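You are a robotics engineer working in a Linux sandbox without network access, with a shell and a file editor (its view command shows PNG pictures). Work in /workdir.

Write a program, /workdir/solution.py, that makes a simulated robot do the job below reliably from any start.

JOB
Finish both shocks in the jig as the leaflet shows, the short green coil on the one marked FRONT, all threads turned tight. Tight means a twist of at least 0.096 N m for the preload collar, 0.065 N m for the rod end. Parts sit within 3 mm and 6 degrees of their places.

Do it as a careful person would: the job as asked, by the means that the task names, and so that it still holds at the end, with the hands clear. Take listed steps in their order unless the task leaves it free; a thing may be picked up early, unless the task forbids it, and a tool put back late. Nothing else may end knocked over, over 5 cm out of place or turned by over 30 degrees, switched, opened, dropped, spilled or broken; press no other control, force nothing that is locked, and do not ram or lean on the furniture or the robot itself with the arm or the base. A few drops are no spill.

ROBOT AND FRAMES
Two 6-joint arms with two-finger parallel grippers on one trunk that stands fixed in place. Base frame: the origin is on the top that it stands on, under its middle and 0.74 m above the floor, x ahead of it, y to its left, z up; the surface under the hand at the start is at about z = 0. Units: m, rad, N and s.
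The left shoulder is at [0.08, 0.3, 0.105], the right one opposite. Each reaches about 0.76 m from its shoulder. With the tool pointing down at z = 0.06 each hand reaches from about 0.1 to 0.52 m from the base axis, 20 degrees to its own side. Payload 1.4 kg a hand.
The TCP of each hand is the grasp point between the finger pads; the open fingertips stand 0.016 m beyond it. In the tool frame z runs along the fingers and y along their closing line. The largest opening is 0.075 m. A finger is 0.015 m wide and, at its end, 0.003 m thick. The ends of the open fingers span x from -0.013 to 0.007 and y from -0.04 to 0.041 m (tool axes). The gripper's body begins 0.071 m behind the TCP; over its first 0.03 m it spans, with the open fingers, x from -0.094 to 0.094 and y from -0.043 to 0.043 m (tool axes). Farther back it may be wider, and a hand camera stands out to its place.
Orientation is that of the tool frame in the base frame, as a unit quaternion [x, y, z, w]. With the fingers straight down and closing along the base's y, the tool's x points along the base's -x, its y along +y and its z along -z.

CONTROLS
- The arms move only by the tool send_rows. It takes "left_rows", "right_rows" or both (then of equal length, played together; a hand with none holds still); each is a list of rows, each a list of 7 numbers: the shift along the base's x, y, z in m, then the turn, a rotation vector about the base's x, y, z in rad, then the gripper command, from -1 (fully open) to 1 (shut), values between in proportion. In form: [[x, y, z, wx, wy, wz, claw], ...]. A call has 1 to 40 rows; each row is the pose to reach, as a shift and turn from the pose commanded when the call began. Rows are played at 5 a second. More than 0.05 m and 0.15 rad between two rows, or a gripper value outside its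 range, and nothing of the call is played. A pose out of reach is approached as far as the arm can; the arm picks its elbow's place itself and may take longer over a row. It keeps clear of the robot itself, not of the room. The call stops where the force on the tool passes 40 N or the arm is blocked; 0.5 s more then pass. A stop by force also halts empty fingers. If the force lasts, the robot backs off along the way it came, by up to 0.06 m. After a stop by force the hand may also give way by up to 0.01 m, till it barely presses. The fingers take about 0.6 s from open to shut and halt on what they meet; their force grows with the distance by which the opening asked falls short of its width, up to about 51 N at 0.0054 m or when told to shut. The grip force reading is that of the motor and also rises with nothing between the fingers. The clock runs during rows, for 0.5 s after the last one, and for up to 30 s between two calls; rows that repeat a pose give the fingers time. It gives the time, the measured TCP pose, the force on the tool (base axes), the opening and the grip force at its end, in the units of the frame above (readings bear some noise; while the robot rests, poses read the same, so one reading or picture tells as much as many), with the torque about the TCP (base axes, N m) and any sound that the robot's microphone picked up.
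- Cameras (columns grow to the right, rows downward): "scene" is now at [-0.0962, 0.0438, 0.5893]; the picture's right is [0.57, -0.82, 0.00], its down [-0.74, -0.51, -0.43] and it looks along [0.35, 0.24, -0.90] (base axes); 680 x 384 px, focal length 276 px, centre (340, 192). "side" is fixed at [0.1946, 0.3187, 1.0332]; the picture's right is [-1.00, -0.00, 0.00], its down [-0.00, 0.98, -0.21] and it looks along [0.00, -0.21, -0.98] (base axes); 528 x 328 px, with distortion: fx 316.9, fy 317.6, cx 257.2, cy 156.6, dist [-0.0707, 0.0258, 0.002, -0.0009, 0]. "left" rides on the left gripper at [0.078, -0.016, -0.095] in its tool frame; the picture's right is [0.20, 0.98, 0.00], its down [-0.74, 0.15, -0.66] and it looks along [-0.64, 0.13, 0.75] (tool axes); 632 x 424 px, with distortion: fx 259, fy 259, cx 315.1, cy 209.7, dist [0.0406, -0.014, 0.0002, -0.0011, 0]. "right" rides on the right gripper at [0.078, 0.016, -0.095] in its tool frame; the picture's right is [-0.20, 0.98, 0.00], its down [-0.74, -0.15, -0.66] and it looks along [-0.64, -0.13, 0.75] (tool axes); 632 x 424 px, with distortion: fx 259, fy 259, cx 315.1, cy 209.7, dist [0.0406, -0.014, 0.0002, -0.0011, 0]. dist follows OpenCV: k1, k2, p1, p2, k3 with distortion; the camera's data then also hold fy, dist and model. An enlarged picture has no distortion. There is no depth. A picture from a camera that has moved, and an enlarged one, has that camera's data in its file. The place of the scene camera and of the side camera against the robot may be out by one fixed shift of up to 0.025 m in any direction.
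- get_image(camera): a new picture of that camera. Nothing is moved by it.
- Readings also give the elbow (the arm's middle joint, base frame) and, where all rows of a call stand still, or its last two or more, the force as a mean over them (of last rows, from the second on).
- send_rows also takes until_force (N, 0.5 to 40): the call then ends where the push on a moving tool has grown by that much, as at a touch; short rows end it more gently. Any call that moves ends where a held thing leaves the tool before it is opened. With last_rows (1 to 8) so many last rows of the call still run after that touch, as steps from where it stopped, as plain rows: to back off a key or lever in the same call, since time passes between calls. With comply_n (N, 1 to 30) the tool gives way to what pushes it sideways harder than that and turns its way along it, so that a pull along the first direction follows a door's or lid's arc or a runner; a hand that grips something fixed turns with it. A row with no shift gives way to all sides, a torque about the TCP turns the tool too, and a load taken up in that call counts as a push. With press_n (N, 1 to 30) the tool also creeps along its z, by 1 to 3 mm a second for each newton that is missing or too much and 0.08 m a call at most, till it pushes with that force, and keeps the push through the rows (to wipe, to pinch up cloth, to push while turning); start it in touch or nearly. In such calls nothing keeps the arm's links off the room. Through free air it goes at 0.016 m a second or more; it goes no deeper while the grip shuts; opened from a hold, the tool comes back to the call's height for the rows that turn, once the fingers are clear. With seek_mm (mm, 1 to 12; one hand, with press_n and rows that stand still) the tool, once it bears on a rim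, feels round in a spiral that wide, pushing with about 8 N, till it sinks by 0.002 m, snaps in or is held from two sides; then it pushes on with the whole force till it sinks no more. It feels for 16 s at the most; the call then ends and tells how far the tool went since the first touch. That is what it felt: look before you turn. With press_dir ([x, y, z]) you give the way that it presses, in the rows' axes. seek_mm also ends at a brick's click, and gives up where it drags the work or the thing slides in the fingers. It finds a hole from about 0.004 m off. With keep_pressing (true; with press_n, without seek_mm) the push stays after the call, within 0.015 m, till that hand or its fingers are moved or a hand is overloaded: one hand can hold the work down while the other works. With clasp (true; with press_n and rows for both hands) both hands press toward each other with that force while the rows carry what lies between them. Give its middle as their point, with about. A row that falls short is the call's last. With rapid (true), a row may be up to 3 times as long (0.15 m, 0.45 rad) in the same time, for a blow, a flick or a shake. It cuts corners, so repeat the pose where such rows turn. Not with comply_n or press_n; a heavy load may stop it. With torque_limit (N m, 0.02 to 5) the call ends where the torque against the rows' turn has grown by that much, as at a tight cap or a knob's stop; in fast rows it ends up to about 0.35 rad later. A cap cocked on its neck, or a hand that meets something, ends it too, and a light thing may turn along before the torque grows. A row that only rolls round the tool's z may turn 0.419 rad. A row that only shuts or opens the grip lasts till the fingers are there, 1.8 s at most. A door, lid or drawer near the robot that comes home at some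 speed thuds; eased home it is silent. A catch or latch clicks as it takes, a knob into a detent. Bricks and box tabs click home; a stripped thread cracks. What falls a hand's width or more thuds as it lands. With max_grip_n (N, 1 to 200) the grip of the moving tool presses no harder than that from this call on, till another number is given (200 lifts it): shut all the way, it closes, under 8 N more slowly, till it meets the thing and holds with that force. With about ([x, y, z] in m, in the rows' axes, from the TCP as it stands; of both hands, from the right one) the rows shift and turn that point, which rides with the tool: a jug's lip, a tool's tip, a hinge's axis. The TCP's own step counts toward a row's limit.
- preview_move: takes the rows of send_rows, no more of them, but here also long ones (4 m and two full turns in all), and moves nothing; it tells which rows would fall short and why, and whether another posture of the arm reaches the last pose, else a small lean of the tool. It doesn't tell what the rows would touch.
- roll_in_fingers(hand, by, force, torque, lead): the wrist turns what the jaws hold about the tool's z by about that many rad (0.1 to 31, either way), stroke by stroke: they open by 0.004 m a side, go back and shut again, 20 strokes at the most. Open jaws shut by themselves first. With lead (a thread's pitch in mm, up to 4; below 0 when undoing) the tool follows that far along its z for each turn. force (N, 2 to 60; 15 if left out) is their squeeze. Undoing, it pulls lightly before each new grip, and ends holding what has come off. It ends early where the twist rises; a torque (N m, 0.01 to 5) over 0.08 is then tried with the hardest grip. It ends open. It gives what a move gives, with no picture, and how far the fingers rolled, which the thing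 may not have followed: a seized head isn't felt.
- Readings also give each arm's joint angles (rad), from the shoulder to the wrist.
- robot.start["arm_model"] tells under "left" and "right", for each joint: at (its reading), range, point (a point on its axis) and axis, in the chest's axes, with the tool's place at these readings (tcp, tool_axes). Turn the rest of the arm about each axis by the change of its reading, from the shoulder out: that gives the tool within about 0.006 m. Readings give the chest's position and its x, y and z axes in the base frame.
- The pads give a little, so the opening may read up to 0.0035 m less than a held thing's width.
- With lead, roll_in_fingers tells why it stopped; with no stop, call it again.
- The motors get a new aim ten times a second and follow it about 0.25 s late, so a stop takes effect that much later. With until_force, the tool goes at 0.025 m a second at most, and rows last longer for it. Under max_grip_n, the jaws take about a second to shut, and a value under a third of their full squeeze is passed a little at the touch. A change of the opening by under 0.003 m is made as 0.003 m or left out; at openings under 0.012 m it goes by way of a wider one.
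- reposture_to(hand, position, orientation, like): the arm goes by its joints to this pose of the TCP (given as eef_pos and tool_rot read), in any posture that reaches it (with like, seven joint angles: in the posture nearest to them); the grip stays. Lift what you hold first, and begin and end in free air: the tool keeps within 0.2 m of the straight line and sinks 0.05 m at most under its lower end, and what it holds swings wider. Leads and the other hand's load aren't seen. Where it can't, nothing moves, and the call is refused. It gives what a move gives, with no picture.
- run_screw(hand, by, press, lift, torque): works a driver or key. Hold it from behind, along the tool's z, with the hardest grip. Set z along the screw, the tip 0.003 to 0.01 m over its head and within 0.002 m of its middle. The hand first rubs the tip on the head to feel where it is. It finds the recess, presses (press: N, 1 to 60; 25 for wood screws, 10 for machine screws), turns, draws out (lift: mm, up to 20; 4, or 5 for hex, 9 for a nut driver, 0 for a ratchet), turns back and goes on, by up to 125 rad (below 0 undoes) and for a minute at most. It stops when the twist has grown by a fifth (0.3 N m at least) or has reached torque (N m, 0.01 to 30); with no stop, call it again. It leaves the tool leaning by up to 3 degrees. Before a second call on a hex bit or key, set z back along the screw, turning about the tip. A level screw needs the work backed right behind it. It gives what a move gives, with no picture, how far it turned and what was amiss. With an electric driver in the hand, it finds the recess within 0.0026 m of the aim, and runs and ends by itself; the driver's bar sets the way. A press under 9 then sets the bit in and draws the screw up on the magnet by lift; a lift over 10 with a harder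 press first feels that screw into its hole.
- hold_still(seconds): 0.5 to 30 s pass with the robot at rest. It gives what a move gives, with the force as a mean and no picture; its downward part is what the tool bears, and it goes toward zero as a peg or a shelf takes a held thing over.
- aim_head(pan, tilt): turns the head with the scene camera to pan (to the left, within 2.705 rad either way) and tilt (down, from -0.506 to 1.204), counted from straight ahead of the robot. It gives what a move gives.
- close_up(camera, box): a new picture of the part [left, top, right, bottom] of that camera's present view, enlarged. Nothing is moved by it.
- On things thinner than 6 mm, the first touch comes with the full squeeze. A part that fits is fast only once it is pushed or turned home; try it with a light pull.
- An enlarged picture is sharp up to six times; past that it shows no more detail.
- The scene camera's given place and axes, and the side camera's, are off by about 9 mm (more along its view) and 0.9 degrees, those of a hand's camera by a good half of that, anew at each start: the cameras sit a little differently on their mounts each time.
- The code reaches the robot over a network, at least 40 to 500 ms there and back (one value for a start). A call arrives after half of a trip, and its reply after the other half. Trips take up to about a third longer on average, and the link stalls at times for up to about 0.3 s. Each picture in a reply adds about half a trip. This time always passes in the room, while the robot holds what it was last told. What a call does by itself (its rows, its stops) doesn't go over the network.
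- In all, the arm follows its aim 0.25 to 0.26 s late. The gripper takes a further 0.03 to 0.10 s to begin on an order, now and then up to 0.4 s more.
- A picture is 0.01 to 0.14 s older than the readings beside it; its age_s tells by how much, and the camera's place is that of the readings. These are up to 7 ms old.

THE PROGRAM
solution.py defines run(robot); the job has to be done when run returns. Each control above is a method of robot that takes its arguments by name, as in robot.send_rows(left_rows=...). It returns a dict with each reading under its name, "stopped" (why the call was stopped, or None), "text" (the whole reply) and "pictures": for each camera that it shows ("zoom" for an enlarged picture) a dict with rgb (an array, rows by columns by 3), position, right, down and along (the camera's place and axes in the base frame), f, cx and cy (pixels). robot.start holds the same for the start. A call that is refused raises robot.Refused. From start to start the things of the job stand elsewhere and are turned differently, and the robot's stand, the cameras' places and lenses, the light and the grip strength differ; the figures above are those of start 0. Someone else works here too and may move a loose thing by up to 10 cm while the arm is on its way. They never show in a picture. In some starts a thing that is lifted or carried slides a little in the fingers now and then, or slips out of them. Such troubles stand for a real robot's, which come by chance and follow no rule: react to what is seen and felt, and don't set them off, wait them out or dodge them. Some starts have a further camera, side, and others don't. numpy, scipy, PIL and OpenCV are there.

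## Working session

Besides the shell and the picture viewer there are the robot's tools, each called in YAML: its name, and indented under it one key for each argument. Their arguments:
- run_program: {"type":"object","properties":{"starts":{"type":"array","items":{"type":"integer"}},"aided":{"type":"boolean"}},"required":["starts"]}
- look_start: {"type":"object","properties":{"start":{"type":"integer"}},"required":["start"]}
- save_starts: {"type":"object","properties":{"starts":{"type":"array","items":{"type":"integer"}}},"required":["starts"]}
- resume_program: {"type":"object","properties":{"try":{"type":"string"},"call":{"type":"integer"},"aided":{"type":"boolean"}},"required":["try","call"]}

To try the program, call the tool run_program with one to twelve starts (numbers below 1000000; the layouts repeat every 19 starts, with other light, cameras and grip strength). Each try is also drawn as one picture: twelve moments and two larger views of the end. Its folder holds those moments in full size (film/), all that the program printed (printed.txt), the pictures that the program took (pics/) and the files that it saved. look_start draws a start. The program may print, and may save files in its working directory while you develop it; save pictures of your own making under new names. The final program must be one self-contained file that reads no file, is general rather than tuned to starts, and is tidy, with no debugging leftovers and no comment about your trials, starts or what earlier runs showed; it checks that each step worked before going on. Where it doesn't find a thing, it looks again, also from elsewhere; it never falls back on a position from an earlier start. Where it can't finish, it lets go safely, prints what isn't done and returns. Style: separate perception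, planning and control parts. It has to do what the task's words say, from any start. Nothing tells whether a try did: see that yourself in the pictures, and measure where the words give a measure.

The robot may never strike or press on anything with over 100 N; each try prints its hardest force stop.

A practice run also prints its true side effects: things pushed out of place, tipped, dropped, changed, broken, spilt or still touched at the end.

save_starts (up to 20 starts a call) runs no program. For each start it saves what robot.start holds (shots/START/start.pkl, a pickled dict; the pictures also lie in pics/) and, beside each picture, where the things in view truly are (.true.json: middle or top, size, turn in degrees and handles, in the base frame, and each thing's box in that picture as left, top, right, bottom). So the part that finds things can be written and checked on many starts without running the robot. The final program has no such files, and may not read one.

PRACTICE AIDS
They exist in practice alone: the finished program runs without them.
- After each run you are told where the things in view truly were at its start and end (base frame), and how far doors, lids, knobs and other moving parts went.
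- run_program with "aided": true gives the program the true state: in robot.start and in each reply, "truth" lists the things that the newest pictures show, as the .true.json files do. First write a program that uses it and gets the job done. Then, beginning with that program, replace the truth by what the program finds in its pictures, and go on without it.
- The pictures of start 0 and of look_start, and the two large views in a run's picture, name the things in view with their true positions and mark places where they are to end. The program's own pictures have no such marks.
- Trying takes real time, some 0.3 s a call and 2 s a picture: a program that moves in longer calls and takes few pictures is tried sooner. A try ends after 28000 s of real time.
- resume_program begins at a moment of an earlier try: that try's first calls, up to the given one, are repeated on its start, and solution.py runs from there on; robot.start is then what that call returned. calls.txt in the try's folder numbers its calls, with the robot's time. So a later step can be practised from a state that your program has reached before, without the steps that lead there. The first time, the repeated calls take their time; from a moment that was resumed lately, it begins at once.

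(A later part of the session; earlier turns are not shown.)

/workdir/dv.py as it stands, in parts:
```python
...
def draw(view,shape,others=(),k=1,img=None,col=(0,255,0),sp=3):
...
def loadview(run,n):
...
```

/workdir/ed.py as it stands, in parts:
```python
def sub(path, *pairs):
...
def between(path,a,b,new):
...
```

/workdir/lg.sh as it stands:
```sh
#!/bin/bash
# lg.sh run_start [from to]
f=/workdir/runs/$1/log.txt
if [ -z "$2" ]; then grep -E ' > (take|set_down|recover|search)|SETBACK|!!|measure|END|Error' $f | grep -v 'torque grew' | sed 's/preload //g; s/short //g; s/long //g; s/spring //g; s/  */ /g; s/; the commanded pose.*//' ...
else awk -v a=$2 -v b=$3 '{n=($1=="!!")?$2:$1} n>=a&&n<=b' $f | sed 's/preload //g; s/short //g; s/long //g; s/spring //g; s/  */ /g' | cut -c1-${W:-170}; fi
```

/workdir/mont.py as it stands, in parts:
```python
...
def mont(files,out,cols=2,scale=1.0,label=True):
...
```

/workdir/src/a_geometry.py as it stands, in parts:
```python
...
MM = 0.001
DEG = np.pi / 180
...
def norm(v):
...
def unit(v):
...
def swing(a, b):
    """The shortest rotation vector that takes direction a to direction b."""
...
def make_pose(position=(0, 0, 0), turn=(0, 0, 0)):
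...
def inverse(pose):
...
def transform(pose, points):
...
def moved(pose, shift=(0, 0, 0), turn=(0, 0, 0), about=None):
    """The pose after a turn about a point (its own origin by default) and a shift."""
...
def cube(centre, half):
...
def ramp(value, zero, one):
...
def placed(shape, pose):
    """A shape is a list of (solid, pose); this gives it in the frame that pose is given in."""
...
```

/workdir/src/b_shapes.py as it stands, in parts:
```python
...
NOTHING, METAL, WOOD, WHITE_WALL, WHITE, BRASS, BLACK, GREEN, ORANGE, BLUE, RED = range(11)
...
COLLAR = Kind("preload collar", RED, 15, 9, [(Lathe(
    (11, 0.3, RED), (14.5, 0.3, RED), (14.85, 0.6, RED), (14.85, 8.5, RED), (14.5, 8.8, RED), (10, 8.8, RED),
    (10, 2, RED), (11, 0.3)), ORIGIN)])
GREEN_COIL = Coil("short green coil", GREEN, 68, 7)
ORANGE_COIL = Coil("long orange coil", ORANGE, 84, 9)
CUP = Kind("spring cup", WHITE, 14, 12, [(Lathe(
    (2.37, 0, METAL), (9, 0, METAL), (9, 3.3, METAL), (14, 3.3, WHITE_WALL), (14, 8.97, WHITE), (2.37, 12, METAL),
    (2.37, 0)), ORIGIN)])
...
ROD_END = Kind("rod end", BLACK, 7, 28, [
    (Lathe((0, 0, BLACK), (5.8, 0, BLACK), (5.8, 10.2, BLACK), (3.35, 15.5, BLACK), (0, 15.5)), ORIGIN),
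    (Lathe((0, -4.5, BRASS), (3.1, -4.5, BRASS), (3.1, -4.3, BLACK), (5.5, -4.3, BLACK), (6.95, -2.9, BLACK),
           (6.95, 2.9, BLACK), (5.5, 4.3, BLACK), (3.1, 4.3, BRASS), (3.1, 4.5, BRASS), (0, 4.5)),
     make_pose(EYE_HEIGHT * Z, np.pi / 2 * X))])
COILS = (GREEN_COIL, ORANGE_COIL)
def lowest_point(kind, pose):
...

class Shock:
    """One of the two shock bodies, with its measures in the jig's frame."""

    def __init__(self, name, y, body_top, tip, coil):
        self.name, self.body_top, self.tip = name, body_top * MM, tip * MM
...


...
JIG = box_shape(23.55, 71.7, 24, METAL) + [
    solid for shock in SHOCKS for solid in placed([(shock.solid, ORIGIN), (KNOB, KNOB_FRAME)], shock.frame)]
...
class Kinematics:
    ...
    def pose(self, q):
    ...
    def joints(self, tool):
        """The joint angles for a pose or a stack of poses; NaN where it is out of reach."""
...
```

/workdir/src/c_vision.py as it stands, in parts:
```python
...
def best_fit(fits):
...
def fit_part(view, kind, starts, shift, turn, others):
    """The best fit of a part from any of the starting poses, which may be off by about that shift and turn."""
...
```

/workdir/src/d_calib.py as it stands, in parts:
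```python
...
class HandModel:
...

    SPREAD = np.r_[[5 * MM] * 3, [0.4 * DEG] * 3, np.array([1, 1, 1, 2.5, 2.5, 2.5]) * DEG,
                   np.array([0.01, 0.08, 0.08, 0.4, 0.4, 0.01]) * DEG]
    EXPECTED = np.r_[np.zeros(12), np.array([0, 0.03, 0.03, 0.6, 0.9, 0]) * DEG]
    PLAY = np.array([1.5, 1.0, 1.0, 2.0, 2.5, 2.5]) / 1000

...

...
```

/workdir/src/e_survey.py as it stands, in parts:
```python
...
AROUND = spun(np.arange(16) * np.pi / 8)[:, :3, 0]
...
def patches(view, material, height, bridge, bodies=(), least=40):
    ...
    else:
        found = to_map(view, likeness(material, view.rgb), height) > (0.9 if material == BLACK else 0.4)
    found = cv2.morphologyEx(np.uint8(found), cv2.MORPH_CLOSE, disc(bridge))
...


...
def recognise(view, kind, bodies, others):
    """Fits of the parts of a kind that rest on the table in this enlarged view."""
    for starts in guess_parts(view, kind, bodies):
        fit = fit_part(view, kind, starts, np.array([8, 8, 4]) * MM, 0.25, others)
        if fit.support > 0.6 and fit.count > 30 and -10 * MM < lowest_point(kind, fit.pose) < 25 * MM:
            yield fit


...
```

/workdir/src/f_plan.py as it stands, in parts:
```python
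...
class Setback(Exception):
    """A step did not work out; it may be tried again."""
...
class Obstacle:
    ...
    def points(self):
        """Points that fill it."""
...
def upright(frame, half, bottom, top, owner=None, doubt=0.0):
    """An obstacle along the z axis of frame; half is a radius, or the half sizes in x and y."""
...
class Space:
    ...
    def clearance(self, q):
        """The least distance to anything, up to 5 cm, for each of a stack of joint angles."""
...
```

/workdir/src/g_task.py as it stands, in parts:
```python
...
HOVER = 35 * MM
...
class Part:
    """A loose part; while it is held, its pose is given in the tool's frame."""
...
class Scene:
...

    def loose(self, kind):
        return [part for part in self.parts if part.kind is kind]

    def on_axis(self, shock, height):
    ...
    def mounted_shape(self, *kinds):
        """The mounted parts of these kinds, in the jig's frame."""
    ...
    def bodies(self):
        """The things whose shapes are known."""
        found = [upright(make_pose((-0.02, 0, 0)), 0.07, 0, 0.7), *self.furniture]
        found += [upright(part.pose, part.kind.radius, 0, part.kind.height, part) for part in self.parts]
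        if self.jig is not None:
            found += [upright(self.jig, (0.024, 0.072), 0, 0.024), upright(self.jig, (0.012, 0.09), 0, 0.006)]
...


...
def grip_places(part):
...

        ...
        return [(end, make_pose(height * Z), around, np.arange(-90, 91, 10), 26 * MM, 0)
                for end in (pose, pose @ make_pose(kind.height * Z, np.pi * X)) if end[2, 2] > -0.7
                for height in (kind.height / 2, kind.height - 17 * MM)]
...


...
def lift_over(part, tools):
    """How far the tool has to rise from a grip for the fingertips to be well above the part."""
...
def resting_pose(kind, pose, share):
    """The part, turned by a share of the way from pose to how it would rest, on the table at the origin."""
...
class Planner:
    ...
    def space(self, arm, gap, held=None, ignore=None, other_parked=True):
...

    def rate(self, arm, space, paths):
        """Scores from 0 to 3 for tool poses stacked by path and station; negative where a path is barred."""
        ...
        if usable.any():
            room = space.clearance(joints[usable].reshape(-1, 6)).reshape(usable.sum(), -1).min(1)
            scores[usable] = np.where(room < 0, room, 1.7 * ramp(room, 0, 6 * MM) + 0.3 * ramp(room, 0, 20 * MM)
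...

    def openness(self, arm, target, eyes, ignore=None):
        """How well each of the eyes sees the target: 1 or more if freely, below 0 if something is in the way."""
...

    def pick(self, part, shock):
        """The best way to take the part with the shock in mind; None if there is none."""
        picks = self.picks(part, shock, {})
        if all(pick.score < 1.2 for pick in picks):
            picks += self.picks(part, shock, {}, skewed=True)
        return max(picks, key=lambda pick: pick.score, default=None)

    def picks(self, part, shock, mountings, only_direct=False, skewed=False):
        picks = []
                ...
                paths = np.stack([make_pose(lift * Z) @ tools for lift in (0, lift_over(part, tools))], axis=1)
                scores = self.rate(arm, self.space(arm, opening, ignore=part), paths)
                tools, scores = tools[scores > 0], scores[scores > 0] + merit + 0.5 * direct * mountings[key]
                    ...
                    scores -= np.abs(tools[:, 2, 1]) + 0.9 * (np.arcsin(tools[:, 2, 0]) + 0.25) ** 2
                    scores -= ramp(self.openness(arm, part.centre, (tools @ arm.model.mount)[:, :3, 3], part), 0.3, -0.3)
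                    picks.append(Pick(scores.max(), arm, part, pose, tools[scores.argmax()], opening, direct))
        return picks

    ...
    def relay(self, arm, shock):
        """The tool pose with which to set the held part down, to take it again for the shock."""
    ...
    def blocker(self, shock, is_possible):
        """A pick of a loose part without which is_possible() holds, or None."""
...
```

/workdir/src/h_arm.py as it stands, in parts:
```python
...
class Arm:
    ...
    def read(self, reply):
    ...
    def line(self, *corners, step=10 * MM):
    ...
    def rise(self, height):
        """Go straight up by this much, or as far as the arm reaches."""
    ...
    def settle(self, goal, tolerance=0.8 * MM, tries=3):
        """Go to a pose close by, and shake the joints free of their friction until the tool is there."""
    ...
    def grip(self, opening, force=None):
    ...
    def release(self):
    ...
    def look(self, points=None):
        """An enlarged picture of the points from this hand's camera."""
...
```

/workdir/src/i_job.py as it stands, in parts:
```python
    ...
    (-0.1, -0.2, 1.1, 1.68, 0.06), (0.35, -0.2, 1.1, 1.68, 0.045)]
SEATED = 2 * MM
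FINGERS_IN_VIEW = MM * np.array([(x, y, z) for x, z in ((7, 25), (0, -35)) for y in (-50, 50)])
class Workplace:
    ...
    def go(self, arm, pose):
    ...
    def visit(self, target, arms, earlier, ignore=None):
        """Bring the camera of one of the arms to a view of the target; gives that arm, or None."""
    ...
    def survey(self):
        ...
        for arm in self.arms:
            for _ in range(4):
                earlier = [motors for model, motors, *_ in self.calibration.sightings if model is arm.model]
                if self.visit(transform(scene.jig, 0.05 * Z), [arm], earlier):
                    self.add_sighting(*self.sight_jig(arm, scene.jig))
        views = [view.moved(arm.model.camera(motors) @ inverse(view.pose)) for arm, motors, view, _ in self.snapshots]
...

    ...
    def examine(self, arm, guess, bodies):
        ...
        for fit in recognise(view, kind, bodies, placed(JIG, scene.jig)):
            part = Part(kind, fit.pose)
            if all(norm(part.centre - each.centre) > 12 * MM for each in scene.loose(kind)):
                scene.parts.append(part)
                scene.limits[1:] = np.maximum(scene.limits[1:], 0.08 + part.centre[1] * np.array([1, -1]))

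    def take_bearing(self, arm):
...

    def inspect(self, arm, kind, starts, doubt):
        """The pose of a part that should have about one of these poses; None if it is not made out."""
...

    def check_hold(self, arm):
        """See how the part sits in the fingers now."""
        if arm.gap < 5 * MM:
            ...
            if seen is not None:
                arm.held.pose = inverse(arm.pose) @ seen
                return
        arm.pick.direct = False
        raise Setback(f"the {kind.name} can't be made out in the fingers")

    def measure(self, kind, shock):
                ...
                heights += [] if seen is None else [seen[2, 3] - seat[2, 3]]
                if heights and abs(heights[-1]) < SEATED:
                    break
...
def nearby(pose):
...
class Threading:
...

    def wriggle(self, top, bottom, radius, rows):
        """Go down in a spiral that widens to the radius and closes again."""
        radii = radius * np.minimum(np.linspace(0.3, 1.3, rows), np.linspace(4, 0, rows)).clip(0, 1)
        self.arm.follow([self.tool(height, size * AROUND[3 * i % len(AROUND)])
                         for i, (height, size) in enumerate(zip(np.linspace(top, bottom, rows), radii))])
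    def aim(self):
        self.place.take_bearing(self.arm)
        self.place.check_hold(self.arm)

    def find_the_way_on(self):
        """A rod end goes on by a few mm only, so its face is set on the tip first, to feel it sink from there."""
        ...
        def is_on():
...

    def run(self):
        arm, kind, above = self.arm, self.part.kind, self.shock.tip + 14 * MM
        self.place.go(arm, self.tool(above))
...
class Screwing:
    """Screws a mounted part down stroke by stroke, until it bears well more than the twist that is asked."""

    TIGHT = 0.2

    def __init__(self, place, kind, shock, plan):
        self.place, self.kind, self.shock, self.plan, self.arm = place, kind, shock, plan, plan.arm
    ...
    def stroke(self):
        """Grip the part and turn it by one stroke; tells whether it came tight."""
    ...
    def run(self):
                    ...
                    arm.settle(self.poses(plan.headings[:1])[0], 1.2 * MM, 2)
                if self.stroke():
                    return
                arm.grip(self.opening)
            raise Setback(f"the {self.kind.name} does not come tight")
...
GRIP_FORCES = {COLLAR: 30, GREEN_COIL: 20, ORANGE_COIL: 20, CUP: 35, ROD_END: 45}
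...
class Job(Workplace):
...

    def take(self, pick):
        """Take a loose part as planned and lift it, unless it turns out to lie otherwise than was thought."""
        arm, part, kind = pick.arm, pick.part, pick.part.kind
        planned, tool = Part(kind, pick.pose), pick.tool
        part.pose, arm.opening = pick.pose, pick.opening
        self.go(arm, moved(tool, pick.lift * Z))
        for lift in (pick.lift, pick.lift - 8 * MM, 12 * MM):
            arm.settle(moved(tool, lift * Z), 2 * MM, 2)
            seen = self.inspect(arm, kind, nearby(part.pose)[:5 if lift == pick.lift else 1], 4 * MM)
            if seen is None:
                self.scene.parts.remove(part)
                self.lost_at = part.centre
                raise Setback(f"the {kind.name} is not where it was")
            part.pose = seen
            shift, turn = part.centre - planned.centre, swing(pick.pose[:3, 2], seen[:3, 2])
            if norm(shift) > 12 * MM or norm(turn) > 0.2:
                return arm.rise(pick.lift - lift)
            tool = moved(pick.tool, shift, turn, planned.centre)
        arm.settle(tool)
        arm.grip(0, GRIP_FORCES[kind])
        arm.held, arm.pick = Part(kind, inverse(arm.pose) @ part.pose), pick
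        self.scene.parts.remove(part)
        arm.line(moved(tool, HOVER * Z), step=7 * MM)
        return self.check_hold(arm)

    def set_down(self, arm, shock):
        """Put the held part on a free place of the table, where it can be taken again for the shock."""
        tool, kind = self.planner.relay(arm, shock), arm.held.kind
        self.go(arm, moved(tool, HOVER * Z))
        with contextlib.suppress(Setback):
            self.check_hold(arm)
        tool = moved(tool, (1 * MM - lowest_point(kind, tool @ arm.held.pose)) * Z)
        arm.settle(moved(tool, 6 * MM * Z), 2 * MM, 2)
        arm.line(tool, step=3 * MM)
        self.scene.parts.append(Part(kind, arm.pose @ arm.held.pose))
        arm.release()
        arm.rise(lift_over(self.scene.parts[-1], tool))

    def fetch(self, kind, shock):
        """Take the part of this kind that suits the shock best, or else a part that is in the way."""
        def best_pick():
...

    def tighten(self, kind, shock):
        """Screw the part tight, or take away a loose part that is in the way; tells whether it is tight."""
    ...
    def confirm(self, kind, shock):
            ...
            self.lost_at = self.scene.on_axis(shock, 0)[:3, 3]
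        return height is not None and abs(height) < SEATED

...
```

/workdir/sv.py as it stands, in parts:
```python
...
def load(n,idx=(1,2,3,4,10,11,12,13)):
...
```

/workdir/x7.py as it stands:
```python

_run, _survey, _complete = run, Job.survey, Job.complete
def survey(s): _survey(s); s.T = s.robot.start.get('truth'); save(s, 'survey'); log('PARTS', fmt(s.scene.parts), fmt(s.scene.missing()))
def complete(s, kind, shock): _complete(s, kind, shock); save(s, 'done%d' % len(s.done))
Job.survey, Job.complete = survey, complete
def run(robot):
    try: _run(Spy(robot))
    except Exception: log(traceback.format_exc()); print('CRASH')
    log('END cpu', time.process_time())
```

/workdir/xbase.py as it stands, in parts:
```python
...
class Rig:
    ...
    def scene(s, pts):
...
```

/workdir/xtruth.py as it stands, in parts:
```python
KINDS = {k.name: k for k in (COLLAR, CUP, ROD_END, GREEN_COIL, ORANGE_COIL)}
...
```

View /workdir/v/a.png

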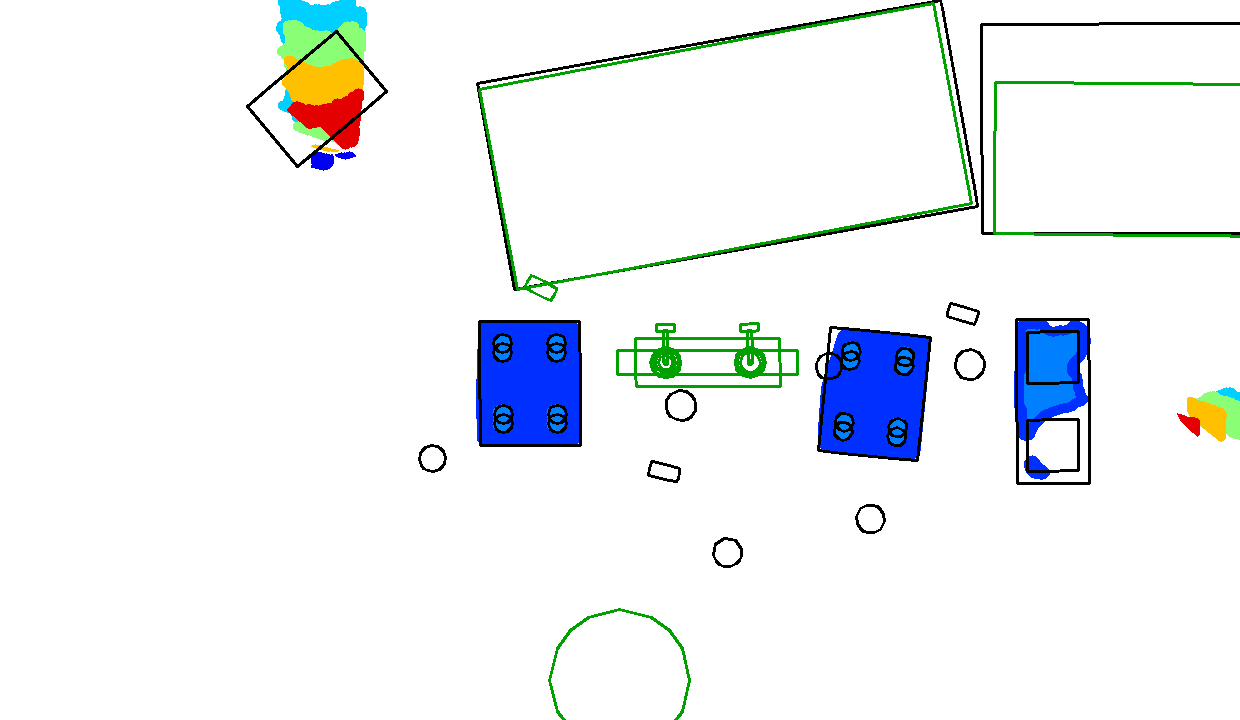

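```bash
cd /workdir; cat > e4.py <<'E'
exec(open('ed.py').read())
sub('src/d_calib.py','np.array([0.01, 0.08, 0.08, 0.4, 0.4, 0.01])','np.array([0.01, 0.02, 0.02, 0.15, 0.15, 0.01])',
 '[0, 0.03, 0.03, 0.6, 0.9, 0]','[0, 0.035, 0.02, 0.55, 0.62, 0]')
sub('src/g_task.py',
'''        found += [upright(part.pose, part.kind.radius, 0, part.kind.height, part) for part in self.parts]
''','''        found += [upright(part.pose, part.kind.radius, 0, part.kind.height, part, 0.1 * part.kind.height)
                  for part in self.parts]
''',
'''    def loose(self, kind):
''','''    def add(self, kind, pose):
        """Note a loose part; if it seems sunk into the table, that is the arm's error."""
        self.parts.append(Part(kind, moved(pose, max(0, -lowest_point(kind, pose)) * Z)))
        self.limits[1:] = np.maximum(self.limits[1:], 0.08 + self.parts[-1].centre[1] * np.array([1, -1]))

    def loose(self, kind):
''',
'def rate(self, arm, space, paths):','def rate(self, arm, space, paths, slack=0.0):',
'room = space.clearance(joints[usable].reshape(-1, 6)).reshape(usable.sum(), -1).min(1)','room = space.clearance(joints[usable].reshape(-1, 6)).reshape(usable.sum(), -1).min(1) + slack',
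'''    def pick(self, part, shock):
        """The best way to take the part with the shock in mind; None if there is none."""''',
'''    def pick(self, part, shock, slack=0.0):
        """The best way to take the part with the shock in mind, or None; slack is taken off the safety margins."""''',
'picks += self.picks(part, shock, {}, skewed=True)','picks += self.picks(part, shock, {}, skewed=True, slack=slack)',
'only_direct=False, skewed=False):','only_direct=False, skewed=False, slack=0.0):',
'self.space(arm, opening, ignore=part), paths)','self.space(arm, opening, ignore=part), paths, slack)',
)
sub('src/i_job.py',
'''            for _ in range(4):
                earlier = [motors for model, motors, *_ in self.calibration.sightings if model is arm.model]
                if self.visit(transform(scene.jig, 0.05 * Z), [arm], earlier):
''','''            for visits in range(9):
                earlier = [motors for model, motors, *_ in self.calibration.sightings if model is arm.model]
                if (visits < 4 or len(earlier) < 8) and self.visit(transform(scene.jig, 0.05 * Z), [arm], earlier):
''',
'''            part = Part(kind, fit.pose)
            if all(norm(part.centre - each.centre) > 12 * MM for each in scene.loose(kind)):
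                scene.parts.append(part)
                scene.limits[1:] = np.maximum(scene.limits[1:], 0.08 + part.centre[1] * np.array([1, -1]))
''','''            if all(norm(Part(kind, fit.pose).centre - each.centre) > 12 * MM for each in scene.loose(kind)):
                scene.add(kind, fit.pose)
''',
'''                if heights and abs(heights[-1]) < SEATED:''','''                if heights and abs(heights[-1]) < SEATED[kind]:''',
'abs(height) < SEATED','abs(height) < SEATED[kind]',
'SEATED = 2 * MM','SEATED = {COLLAR: 1.5 * MM, GREEN_COIL: 5 * MM, ORANGE_COIL: 5 * MM, CUP: 4 * MM, ROD_END: 1.8 * MM}',
)
between('src/i_job.py','    def inspect(','    def check_hold','''    def inspect(self, arm, kind, starts, doubt, on_table=False):
        """The pose of a part that should have about one of these poses; None if it is not made out."""
        view = arm.look(cube(Part(kind, starts[0]).centre, 0.4 * max(kind.height, 2 * kind.radius) + 12 * MM))
        others = placed(JIG + self.scene.mounted_shape(*{COLLAR, CUP} - {kind}), self.scene.jig)
        fit = fit_part(view, kind, starts, doubt, 0.15, others)
        if on_table and fit.support < 0.7:
            fit = best_fit([fit, *recognise(view, kind, [each.points() for each in self.scene.bodies()], others)])
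        if kind in COILS and fit.pose[:3, 2] @ starts[0][:3, 2] < 0:
            fit.pose = end_for_end(kind, fit.pose)
        return fit.pose if fit.support > 0.55 and fit.count > 30 else None

''')
sub('src/b_shapes.py','''class Shock:''','''def end_for_end(kind, pose):
    return pose @ make_pose(kind.height * Z, np.pi * X)


class Shock:''')
sub('src/g_task.py','pose @ make_pose(kind.height * Z, np.pi * X))','end_for_end(kind, pose))')
sub('src/e_survey.py','np.array([8, 8, 4]) * MM','np.array([8, 8, 5]) * MM','-10 * MM < lowest_point','-18 * MM < lowest_point',' > (0.9 if material == BLACK else 0.4)',' > 0.4')
between('src/i_job.py','    def find_the_way_on','    def run(self):\n        arm, kind, above','''    def is_on(self, mouth, first_touch):
        """A rod end sinks by 3 mm onto the tip; beside the shaft it sinks further, onto the cup."""
        if self.part.kind is not ROD_END:
            return self.level < mouth - 4 * MM
        sunk = (first_touch if first_touch > mouth - 1.2 * MM else mouth) - self.level
        aside = (self.arm.pose @ self.part.pose - self.place.scene.on_axis(self.shock, 0))[:2, 3]
        return 1.8 * MM < sunk < 4.4 * MM and norm(aside) < 4 * MM

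    def find_the_way_on(self):
        arm, kind = self.arm, self.part.kind
        mouth = self.shock.tip if kind in (CUP, ROD_END) else self.shock.body_top + 2 * MM
        first_touch = -np.inf
        for aside in (0 * X, *2.5 * MM * AROUND[[8, 0, 4, 12]]):
            arm.settle(self.tool(mouth + 6 * MM), 2 * MM, 2)
            self.aim()
            arm.settle(self.tool(mouth + 5 * MM, aside))
            arm.line(self.tool(mouth - 7 * MM, aside), step=2 * MM)
            first_touch = max(first_touch, self.level)
            for radius in (3 * MM, 5.5 * MM):
                if self.level > mouth - 4 * MM:
                    self.wriggle(mouth - 7 * MM, mouth - 10 * MM, radius, 24, aside)
                if self.is_on(mouth, first_touch):
                    return
            arm.line(self.tool(mouth + 6 * MM), step=3 * MM)
        arm.pick.direct = False
        raise Setback(f"the {kind.name} does not go on")

''')
sub('src/i_job.py','def wriggle(self, top, bottom, radius, rows):','def wriggle(self, top, bottom, radius, rows, aside=0 * X):',
'self.tool(height, size * AROUND','self.tool(height, aside + size * AROUND')
between('src/i_job.py','    def take(self, pick)','    def tighten','''    def take(self, pick):
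        """Take a loose part as planned and lift it, unless it turns out to lie otherwise than was thought."""
        arm, kind, tool, seen = pick.arm, pick.part.kind, pick.tool, pick.pose
        centre = pick.part.centre
        arm.opening = pick.opening
        self.go(arm, moved(tool, pick.lift * Z))
        self.scene.parts.remove(pick.part)
        self.lost_at = centre
        for lift in (pick.lift, pick.lift - 8 * MM, 12 * MM):
            arm.settle(moved(tool, lift * Z), 2 * MM, 2)
            seen = self.inspect(arm, kind, nearby(seen)[:5 if lift == pick.lift else 1], 5 * MM, on_table=True)
            if seen is None:
                raise Setback(f"the {kind.name} is not where it was")
            shift, turn = Part(kind, seen).centre - centre, swing(pick.pose[:3, 2], seen[:3, 2])
            if norm(shift * (1, 1, 0.5)) > 12 * MM or norm(turn) > 0.2:
                self.scene.add(kind, seen)
                return arm.rise(pick.lift - lift)
            tool = moved(pick.tool, shift, turn, centre)
        arm.settle(tool)
        arm.held, arm.pick = Part(kind, inverse(arm.pose) @ seen), pick
        arm.grip(0, GRIP_FORCES[kind])
        self.lost_at = None
        arm.line(moved(tool, HOVER * Z), step=7 * MM)
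        return self.check_hold(arm)

    def set_down(self, arm, shock):
        """Put the held part on a free place of the table, where it can be taken again for the shock."""
        tool, kind = self.planner.relay(arm, shock), arm.held.kind
        self.go(arm, moved(tool, HOVER * Z))
        with contextlib.suppress(Setback):
            self.check_hold(arm)
        tool = moved(tool, -lowest_point(kind, tool @ arm.held.pose) * Z)
        arm.settle(moved(tool, 6 * MM * Z), 2 * MM, 2)
        arm.line(moved(tool, -2 * MM * Z), step=3 * MM)
        part = Part(kind, arm.pose @ arm.held.pose)
        self.scene.add(kind, moved(resting_pose(kind, part.pose, 1), part.centre * (1, 1, 0)))
        arm.release()
        arm.rise(lift_over(part, tool))

    def fetch(self, kind, shock):
        """Take the part of this kind that suits the shock best, or else a part that is in the way."""
        def best_pick(slack=0.0):
            picks = [self.planner.pick(part, shock, slack) for part in self.scene.loose(kind)]
            return max(filter(None, picks), key=lambda each: each.score, default=None)

        pick = best_pick() or self.planner.blocker(shock, best_pick) or best_pick(3 * MM) or best_pick(7 * MM)
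        if pick is None:
            self.lost_at = self.scene.loose(kind)[0].centre
            self.scene.parts = [part for part in self.scene.parts if part.kind is not kind]
            raise Setback(f"there is no way to take the {kind.name}")
        self.take(pick)

''')
sub('src/i_job.py','''                if self.stroke():
                    return
''','''                if self.stroke() and (self.kind is ROD_END or plan.headings[0] - self.heading < 25 * DEG):
                    return
''','''    """Screws a mounted part down stroke by stroke, until it bears well more than the twist that is asked."""
''','''    """Screws a mounted part down stroke by stroke, until it bears well more than the twist that is asked.

    A collar has to bear it from the start of a stroke, so that a hand that meets something is not mistaken for it.
    """
''')
E
python3 e4.py; cat t10.py; ./lg.sh 029_start48 317 325;  ./lg.sh 029_start48 616 640; grep -B3 'stroke -> True' runs/029_start{39,48}/log.txt | grep SETBACK | cut -c1-120
```

```text
exec(open('dv.py').read())
import json,types
exec(open('xtruth.py').read())
def mk(n):
    rb=types.SimpleNamespace(start=pickle.load(open(f'shots/{n}/start.pkl','rb')));T={}
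    for f in glob.glob(f'shots/{n}/pics/*.true.json'):
        d=json.load(open(f));d=d if isinstance(d,list) else d.get('things',d)
        for t in d:T[t['name'],tuple(t['centre'])]=t
    T=list(T.values());arms=[Arm(rb,h) for h in ('left','right')];sc=Scene(Calibration([a.model for a in arms]));sc.calibration.jig=true_jig(T);fill_scene(sc,T);sc.floor=-1;sc.limits[:]=.62,.53,.5
    return sc,Planner(sc,arms),T
if __name__=='__main__':
  for n in map(int,sys.argv[1:]):
    sc,pl,T=mk(n);out=[];t0=time.time()
    for step in range(4):
        for shock in SHOCKS:
            kind=list(shock.seats)[step];c=[p for p in sc.parts if p.kind is kind]
            P=[p for p in (pl.pick(p,shock) for p in c) if p]
            if not P: out.append('%s NONE%d'%(kind.name[-3:],len(c))+''.join(str((p.centre*1000).round()) for p in c))
            else:
                p=max(P,key=lambda p:p.score);sc.parts.remove(p.part);H=inverse(p.tool)@p.pose;o='%s %s%.1f/%d'%(kind.name[-3:]+('' if p.direct else '%d'%(p.opening*1000)),p.arm.side[0],p.score,np.arctan2(-H[0,2],-H[2,2])/DEG)
                if not p.direct:
                    p.arm.pick=p;p.arm.gap=p.opening-.008;p.arm.held=Part(kind,H);R=pl.relay(p.arm,shock)@H;p.arm.held=None;p=pl.pick(Part(kind,R),shock);H=inverse(p.tool)@p.pose
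                    o+='>%s%.1f/%d%s'%(p.arm.side[0],p.score,np.arctan2(-H[0,2],-H[2,2])/DEG,'' if p.direct else 'NO')
                out.append(o)
            sc.mounted[shock].append(kind)
            if step in (0,3):
                sw=lambda:getattr(pl.strokes(kind,shock),'sweep',0)/DEG
                if sw()<55:
                    b=pl.blocker(shock,lambda:sw()>55);out[-1]+='[%d %s]'%(sw(),b and b.part.kind.name[:5])
                    if b:
                        sc.parts.remove(b.part);b.arm.pick=b;b.arm.gap=b.opening-.008;b.arm.held=Part(b.part.kind,inverse(b.tool)@b.pose);sc.parts.append(Part(b.part.kind,pl.relay(b.arm,FRONT)@b.arm.held.pose));b.arm.held=None
                out[-1]+='(%d)'%sw()
    print(n,' | '.join(out),'%.0fs'%(time.time()-t0),flush=True)
 317 fit_part collar -> Fit(0.98,89,<[300.2 -34.8 32.7] z[0.01 0. 1. ]>)
 317 measure collar REAR -> 0.0007
317 > complete green coil FRONT t=602
 317 > take Pick(right green coil<[266.6 -80.5 11.3] z[-0.31 -0.92 0.26]> 3.27 th-49 w35 True) t=602
 319 settle -> [ 1.5 1. 0.8 -0. 0.4 -0.4]
 320 fit_part green coil -> Fit(0.75,217,<[263.9 -75.9 11.1] z[-0.28 -0.94 0.2 ]>)
 321 settle -> [-0.7 -0.3 -0.5 -0. -0.1 -0.1]
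 322 fit_part green coil -> Fit(0.64,183,<[263.6 -74.1 11.4] z[-0.27 -0.94 0.19]>)
 323 settle -> [-0.4 0.2 0.5 -0. 0.1 0.2]
 324 fit_part green coil -> Fit(0.52,151,<[266.4 -71.6 9.5] z[-0.28 -0.94 0.19]>)
 324 SETBACK in take: the green coil is not where it was
 324 > recover t=615
 325 follow -> lag [-1.3 -1.8 -5.5] j[ 1 -8 -11 5 1 2] F[ 0.4 0.1 -1.1] M[0.03 0. 0.02] gap 34.9
 325 > search [ 0.25 -0.11 0.02] 0.1200 8 t=617
 616 fit_part rod end -> Fit(0.67,91,<[455.3 271.6 6.5] z[ 0.19 0.97 -0.13]>)
 617 settle -> [ 0. 0.8 0.6 0.1 -0.2 -0.2]
 618 fit_part rod end -> Fit(0.73,98,<[455.1 270.4 6.1] z[ 0.2 0.97 -0.13]>)
 620 settle -> [-0.1 0.4 -0.2 -0.1 -0. -0.1]
 622 follow -> lag [-2. -0.3 -6.6] j[ -2 -14 -6 4 -4 1] F[-0.3 -0.8 -1.9] M[ 0.02 -0.02 -0.04] gap 13.5 part <[453. 271.1 37.3] z[ 0.2 0.97 -0.13]>
 623 fit_part rod end -> Fit(0.36,37,<[452. 270. 36.1] z[ 0.17 0.98 -0.04]>)
 624 fit_part rod end -> Fit(0.44,46,<[452.5 268.4 35.8] z[ 0.21 0.98 -0.04]>)
 624 SETBACK in check_hold: the rod end can't be made out in the fingers
 624 SETBACK in take: the rod end can't be made out in the fingers
 624 > recover t=1246
 626 follow -> lag [-1.5 -0.8 -6.8] j[ 3 -11 -9 6 4 1] F[-0.8 -0.5 -1.8] M[-0.02 -0.04 -0.02] gap 13.5 part <[451.6 270.5 63.3] z[ 0.19 0.97 -0.13]>
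 626 > set_down left REAR t=1249
 628 fit_part rod end -> Fit(0.37,40,<[103.1 -78.6 48.1] z[ 0.99 -0.07 -0.1 ]>)
 629 fit_part rod end -> Fit(0.42,46,<[101.5 -80.1 47.9] z[ 0.99 -0.08 -0.1 ]>)
 629 SETBACK in check_hold: the rod end can't be made out in the fingers
 631 settle -> [ 0.1 -0.6 -1.8 0.1 0. -0. ]
 632 follow -> lag [-0.1 -0.1 3.8] j[ 1 10 5 -12 1 -2] F[0.6 0.4 2.6] M[ 0.12 -0.02 0.02] gap 13.3 part <[106. -74.3 10.3] z[ 0.99 -0.01 -0.13]>
 634 follow -> lag [-1.9 3.1 -7. ] j[ 0 -12 -10 2 -2 0] F[-0.4 -0.2 -2.3] M[-0.03 -0.01 -0.02] gap 25.3
 634 > take Pick(right rod end<[106. -74.3 10.3] z[ 0.99 -0.01 -0.13]> 3.67 th84 w23 True) t=1269
 637 settle -> [ 0.2 0.8 1.1 0.1 -0.2 0.1]
 638 fit_part rod end -> Fit(0.52,83,<[103.5 -67.9 9.1] z[ 0.99 0.05 -0.15]>)
 638 SETBACK in take: the rod end is not where it was
 638 > recover t=1281
 639 follow -> lag [-0.7 -1.1 -3.8] j[ 0 -15 -3 0 0 2] F[ 0.9 -1.1 -1.3] M[ 0.01 -0.03 0.02] gap 22.8
 639 > search [ 0.12 -0.07 0.01] 0.1200 8 t=1283
 640 visit [ 0.12 -0.07 0.01] -> right
```

```bash
cd /workdir; sed -i 's/self.heading < 25 \* DEG/self.heading < 40 * DEG/' src/i_job.py; cat > sh.py <<'E'
# sh.py cols scale run:n run:n ...  -> v/a.png, with the logged fit drawn
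exec(open('ls.py').read())
import re
ims=[]
for a in sys.argv[3:]:
    r,ns=a.split(':');r='runs/'+r.replace('_','_start')
    for n in map(int,ns.split(',')):
        v=loadview(r,n);im=v.raw[...,::-1].copy()
        if os.path.exists(f'{r}/views/{n:03d}.fit'):
            for name,P,sup in pickle.load(open(f'{r}/views/{n:03d}.fit','rb')): im=draw(v,placed(KINDS[name].shape,P),img=im);a+=' %.2f'%sup
        cv2.putText(im,r[-6:]+':%d'%n,(3,18),0,0.6,(0,255,255),1);ims.append(im)
mont(ims,'v/a.png',int(sys.argv[1]),float(sys.argv[2]))
E
cat >> x7.py <<'E'
_fp = fit_part
def fit_part(view, kind, *a):
    f = _fp(view, kind, *a); view.fits = getattr(view, 'fits', []) + [(kind.name, f.pose, f.support)]; pickle.dump(view.fits, open(f'views/{view.n:03d}.fit', 'wb')); return f
E
python3 sh.py 3 0.7 029_48:324,623,629,638 029_43:357 029_39:429; ./lg.sh 029_start43 346 358 | grep -v settle
```

```text
 347 fit_part green coil -> Fit(0.59,170,<[ 213.4 -171.8 12.6] z[-0.56 0.83 -0.02]>)
 352 follow -> lag [ -1.4 4.9 -13.3] j[ 2 -15 -20 7 5 -1] F[ 0.7 0.6 -2.2] M[-0.04 -0.05 -0.01] gap 25.2 part <[ 212.4 -166.6 36.5] z[-0.56 0.83 0.01]>
 353 fit_part green coil -> Fit(0.58,167,<[ 213.2 -168.1 36. ] z[-0.55 0.84 0.01]>)
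 353 check_hold left -> green coil<[-22.6 0.8 29.6] z[ 0.76 0.02 -0.65]>([0.199, -0.135, 0.037], 31.0, 88, {'foo
 353 > run t=718
 355 add_jig -> Fit(0.74,106,<[294.4 -91.3 0.1] z[0.01 0.01 1. ]>)[ 3.5 0.7 0.9 1.7 -3.4 0.1]
 356 fit_part green coil -> Fit(0.55,156,<[296.3 -41.2 136.4] z[0.04 0.01 1. ]>)
 357 fit_part green coil -> Fit(0.55,155,<[302.9 -43.8 137.9] z[-0.08 0.06 0.99]>)
 357 SETBACK in check_hold: the green coil can't be made out in the fingers
 357 SETBACK in run: the green coil can't be made out in the fingers
 357 > recover t=724
```

View /workdir/v/a.png

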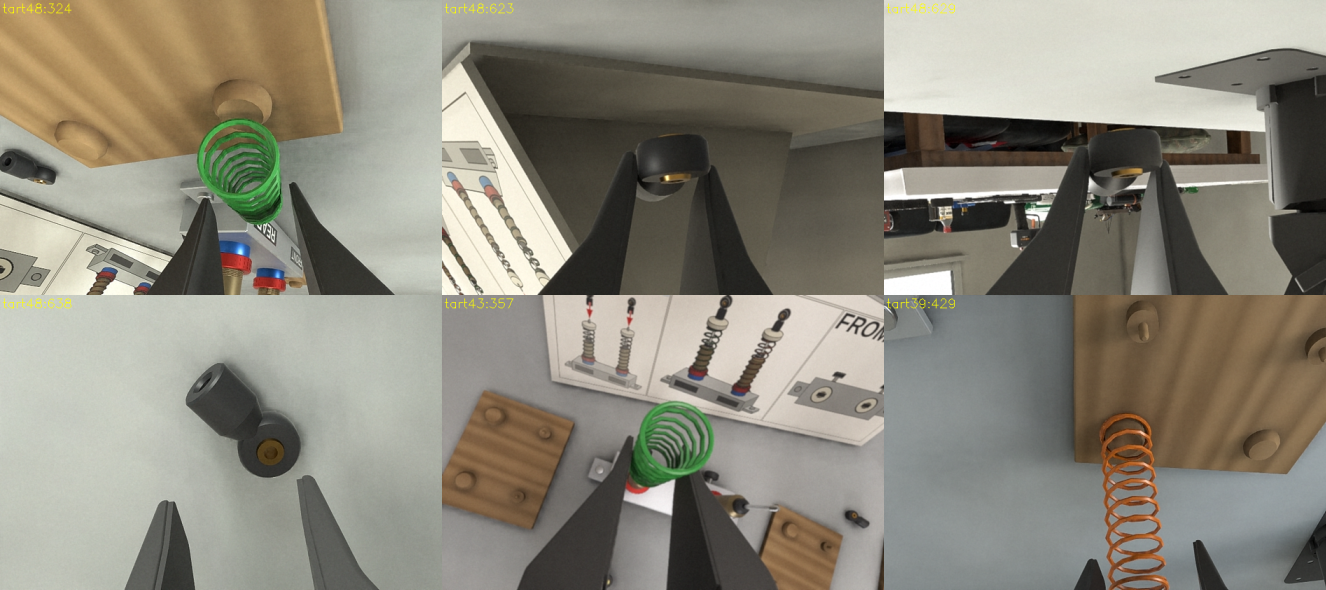

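```bash
cd /workdir; cat > e4.py <<'E'
exec(open('ed.py').read())
sub('src/g_task.py','''                    scores -= ramp(self.openness(arm, part.centre, (tools @ arm.model.mount)[:, :3, 3], part), 0.3, -0.3)
''','''                    eyes = (tools @ arm.model.mount)[:, :3, 3]
                    scores -= ramp(self.openness(arm, part.centre, eyes, part), 0.3, -0.3)
                    scores -= ramp(np.abs(unit(eyes - part.centre) @ pose[:3, 2]), 0.87, 0.96) * (part.kind in COILS)
''')
sub('src/i_job.py','''        """See how the part sits in the fingers now."""''','''        """See how the part sits in the fingers now; tells whether it was made out."""''',
'''                arm.held.pose = inverse(arm.pose) @ seen
                return
        arm.pick.direct = False
        raise Setback(f"the {kind.name} can't be made out in the fingers")
''','''                arm.held.pose = inverse(arm.pose) @ seen
                return True
        return False
''','''        self.place.check_hold(self.arm)
''','''        if not self.place.check_hold(self.arm):
            self.give_up("can't be made out in the fingers")

    def give_up(self, reason):
        self.arm.pick.direct = False
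        raise Setback(f"the {self.part.kind.name} {reason}")
''','''        arm.pick.direct = False
        raise Setback(f"the {kind.name} does not go on")
''','''        self.give_up("does not go on")
''','''        with contextlib.suppress(Setback):
            self.check_hold(arm)
''','''        self.check_hold(arm)
''','''                return arm.rise(pick.lift - lift)
''','''                arm.rise(pick.lift - lift)
                return
''','''        return self.check_hold(arm)
''','''        self.check_hold(arm)
''')
E
python3 e4.py; (python3 t10.py 0 1 2 3 4 5 6 7 8 9 > /tmp/a1 2>&1 &  python3 t10.py 10 11 12 13 14 15 16 17 18 > /tmp/a2 2>&1; wait); cat /tmp/a1 /tmp/a2 | sed 's/ | /|/g' | cut -c1-250; ./mk.sh xtruth.py xjob.py x7.py
```

```text
0 lar l4.2/29(130)|lar l4.1/29(70)|oil l4.3/29|oil l4.2/29|cup l4.2/20|cup r4.2/29|end23 r2.0/132>r4.0/92(200)|end31 l1.2/-99>r3.9/-67(149) 16s
1 lar r4.2/29(110)|lar r3.6/20(59)|oil l4.2/40|oil r4.3/29|cup l4.2/29|cup r3.7/40|end l3.9/-67(170)|end22 l2.4/140>r3.9/-59(140) 10s
2 lar l4.2/20(119)|lar r4.0/20[0 short](220)|oil l4.0/-70|oil l4.0/29|cup l3.8/29|cup l2.3/50|end r4.0/-59(210)|end r3.2/92(150) 15s
3 lar l4.2/29(110)|lar r4.2/20(110)|oil l3.6/-59|oil35 l2.8/-80>l3.9/80|cup l4.2/29|cup l4.1/40|end l3.7/-67(200)|end l2.9/92(150) 18s
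4 lar l4.2/29(130)|lar r4.2/29(210)|oil l3.6/-70|oil l3.6/70|cup l4.2/29|cup r4.2/29|end l3.9/-67(200)|end l1.9/84(149) 6s
5 lar l4.1/40(210)|lar r4.0/20(80)|oil r4.2/29|oil r4.2/29|cup l4.2/29|cup r3.2/-19|end r3.6/92(170)|end l3.7/100(169) 6s
6 lar l4.2/29(90)|lar r4.1/40(110)|oil l4.3/29|oil r4.2/40|cup l4.2/29|cup l4.1/29|end23 l2.9/116>r3.8/92(170)|end34 l-1.3/6>r3.9/-59(140) 16s
7 lar l4.2/29(110)|lar l4.2/29(90)|oil l4.3/29|oil r4.3/29|cup l4.2/29|cup l4.0/29|end l3.6/92(170)|end23 r2.4/-84>r3.9/-59(140) 10s
8 lar r4.1/40(130)|lar r4.1/40(200)|oil l4.3/29|oil l4.3/29|cup l4.1/40|cup r3.5/40|end r3.9/92(200)|end l3.6/84(149) 7s
9 lar l4.2/29(80)|lar r4.2/29[0 short](119)|oil l4.2/29|oil l4.2/40|cup r4.2/29|cup r4.2/29|end31 l1.9/140>l3.8/92(150)|end19 r1.4/-84>r3.9/-59(149) 19s
10 lar l4.2/29(110)|lar r4.1/29(110)|oil r3.9/70|oil r3.5/-59|cup l4.2/29|cup r4.2/29|end l3.9/-59(170)|end l3.4/92(140) 8s
11 lar l4.2/29(110)|lar l4.1/40(80)|oil l4.3/29|oil r4.3/29|cup l4.2/29|cup l3.8/29|end r3.7/92(170)|end23 r2.8/108>l3.8/92(140) 10s
12 lar l4.2/29(60)|lar r4.1/40(80)|oil l4.3/29|oil l4.2/29|cup r4.2/29|cup r4.2/29|end l3.9/-59(200)|end l3.2/68(150) 8s
13 lar r4.2/29(200)|lar39 l-0.4/-9>r4.1/20(130)|oil l4.2/29|oil l3.8/80|cup l4.2/29|cup l4.1/40|end l3.7/84(170)|end23 l2.5/-99>l4.0/92(169) 15s
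14 lar l4.2/20(100)|lar l3.7/29(100)|oil l4.2/29|oil l4.1/29|cup r4.1/40|cup l3.2/29|end r3.9/-59(200)|end l3.5/84(149) 7s
15 lar r4.1/40(120)|lar r3.9/29(130)|oil35 r2.6/-70>l3.8/70|oil l4.2/40|cup l4.2/29|cup r3.2/-19|end r2.8/-59(170)|end22 r2.0/124>l3.9/75(169) 16s
16 lar l4.2/29(110)|lar r4.1/29(90)|oil l4.3/29|oil l4.2/40|cup l4.2/29|cup r4.2/29|end23 l2.5/-107>l3.9/-67(170)|end22 l1.8/140>r3.9/-59(140) 14s
17 lar l4.2/29(110)|lar r4.2/29(110)|oil l4.2/40|oil l3.7/80|cup l4.2/29|cup r3.8/9|end r3.8/92(170)|end23 l2.2/-67>r3.9/-59(140) 11s
18 lar l4.2/29[0 long ](110)|lar r4.2/29[50 short](110)|oil l4.3/29|oil l4.2/29|cup l4.2/29|cup r3.7/40|end r3.7/84(170)|end r3.8/-67(140) 9s
```

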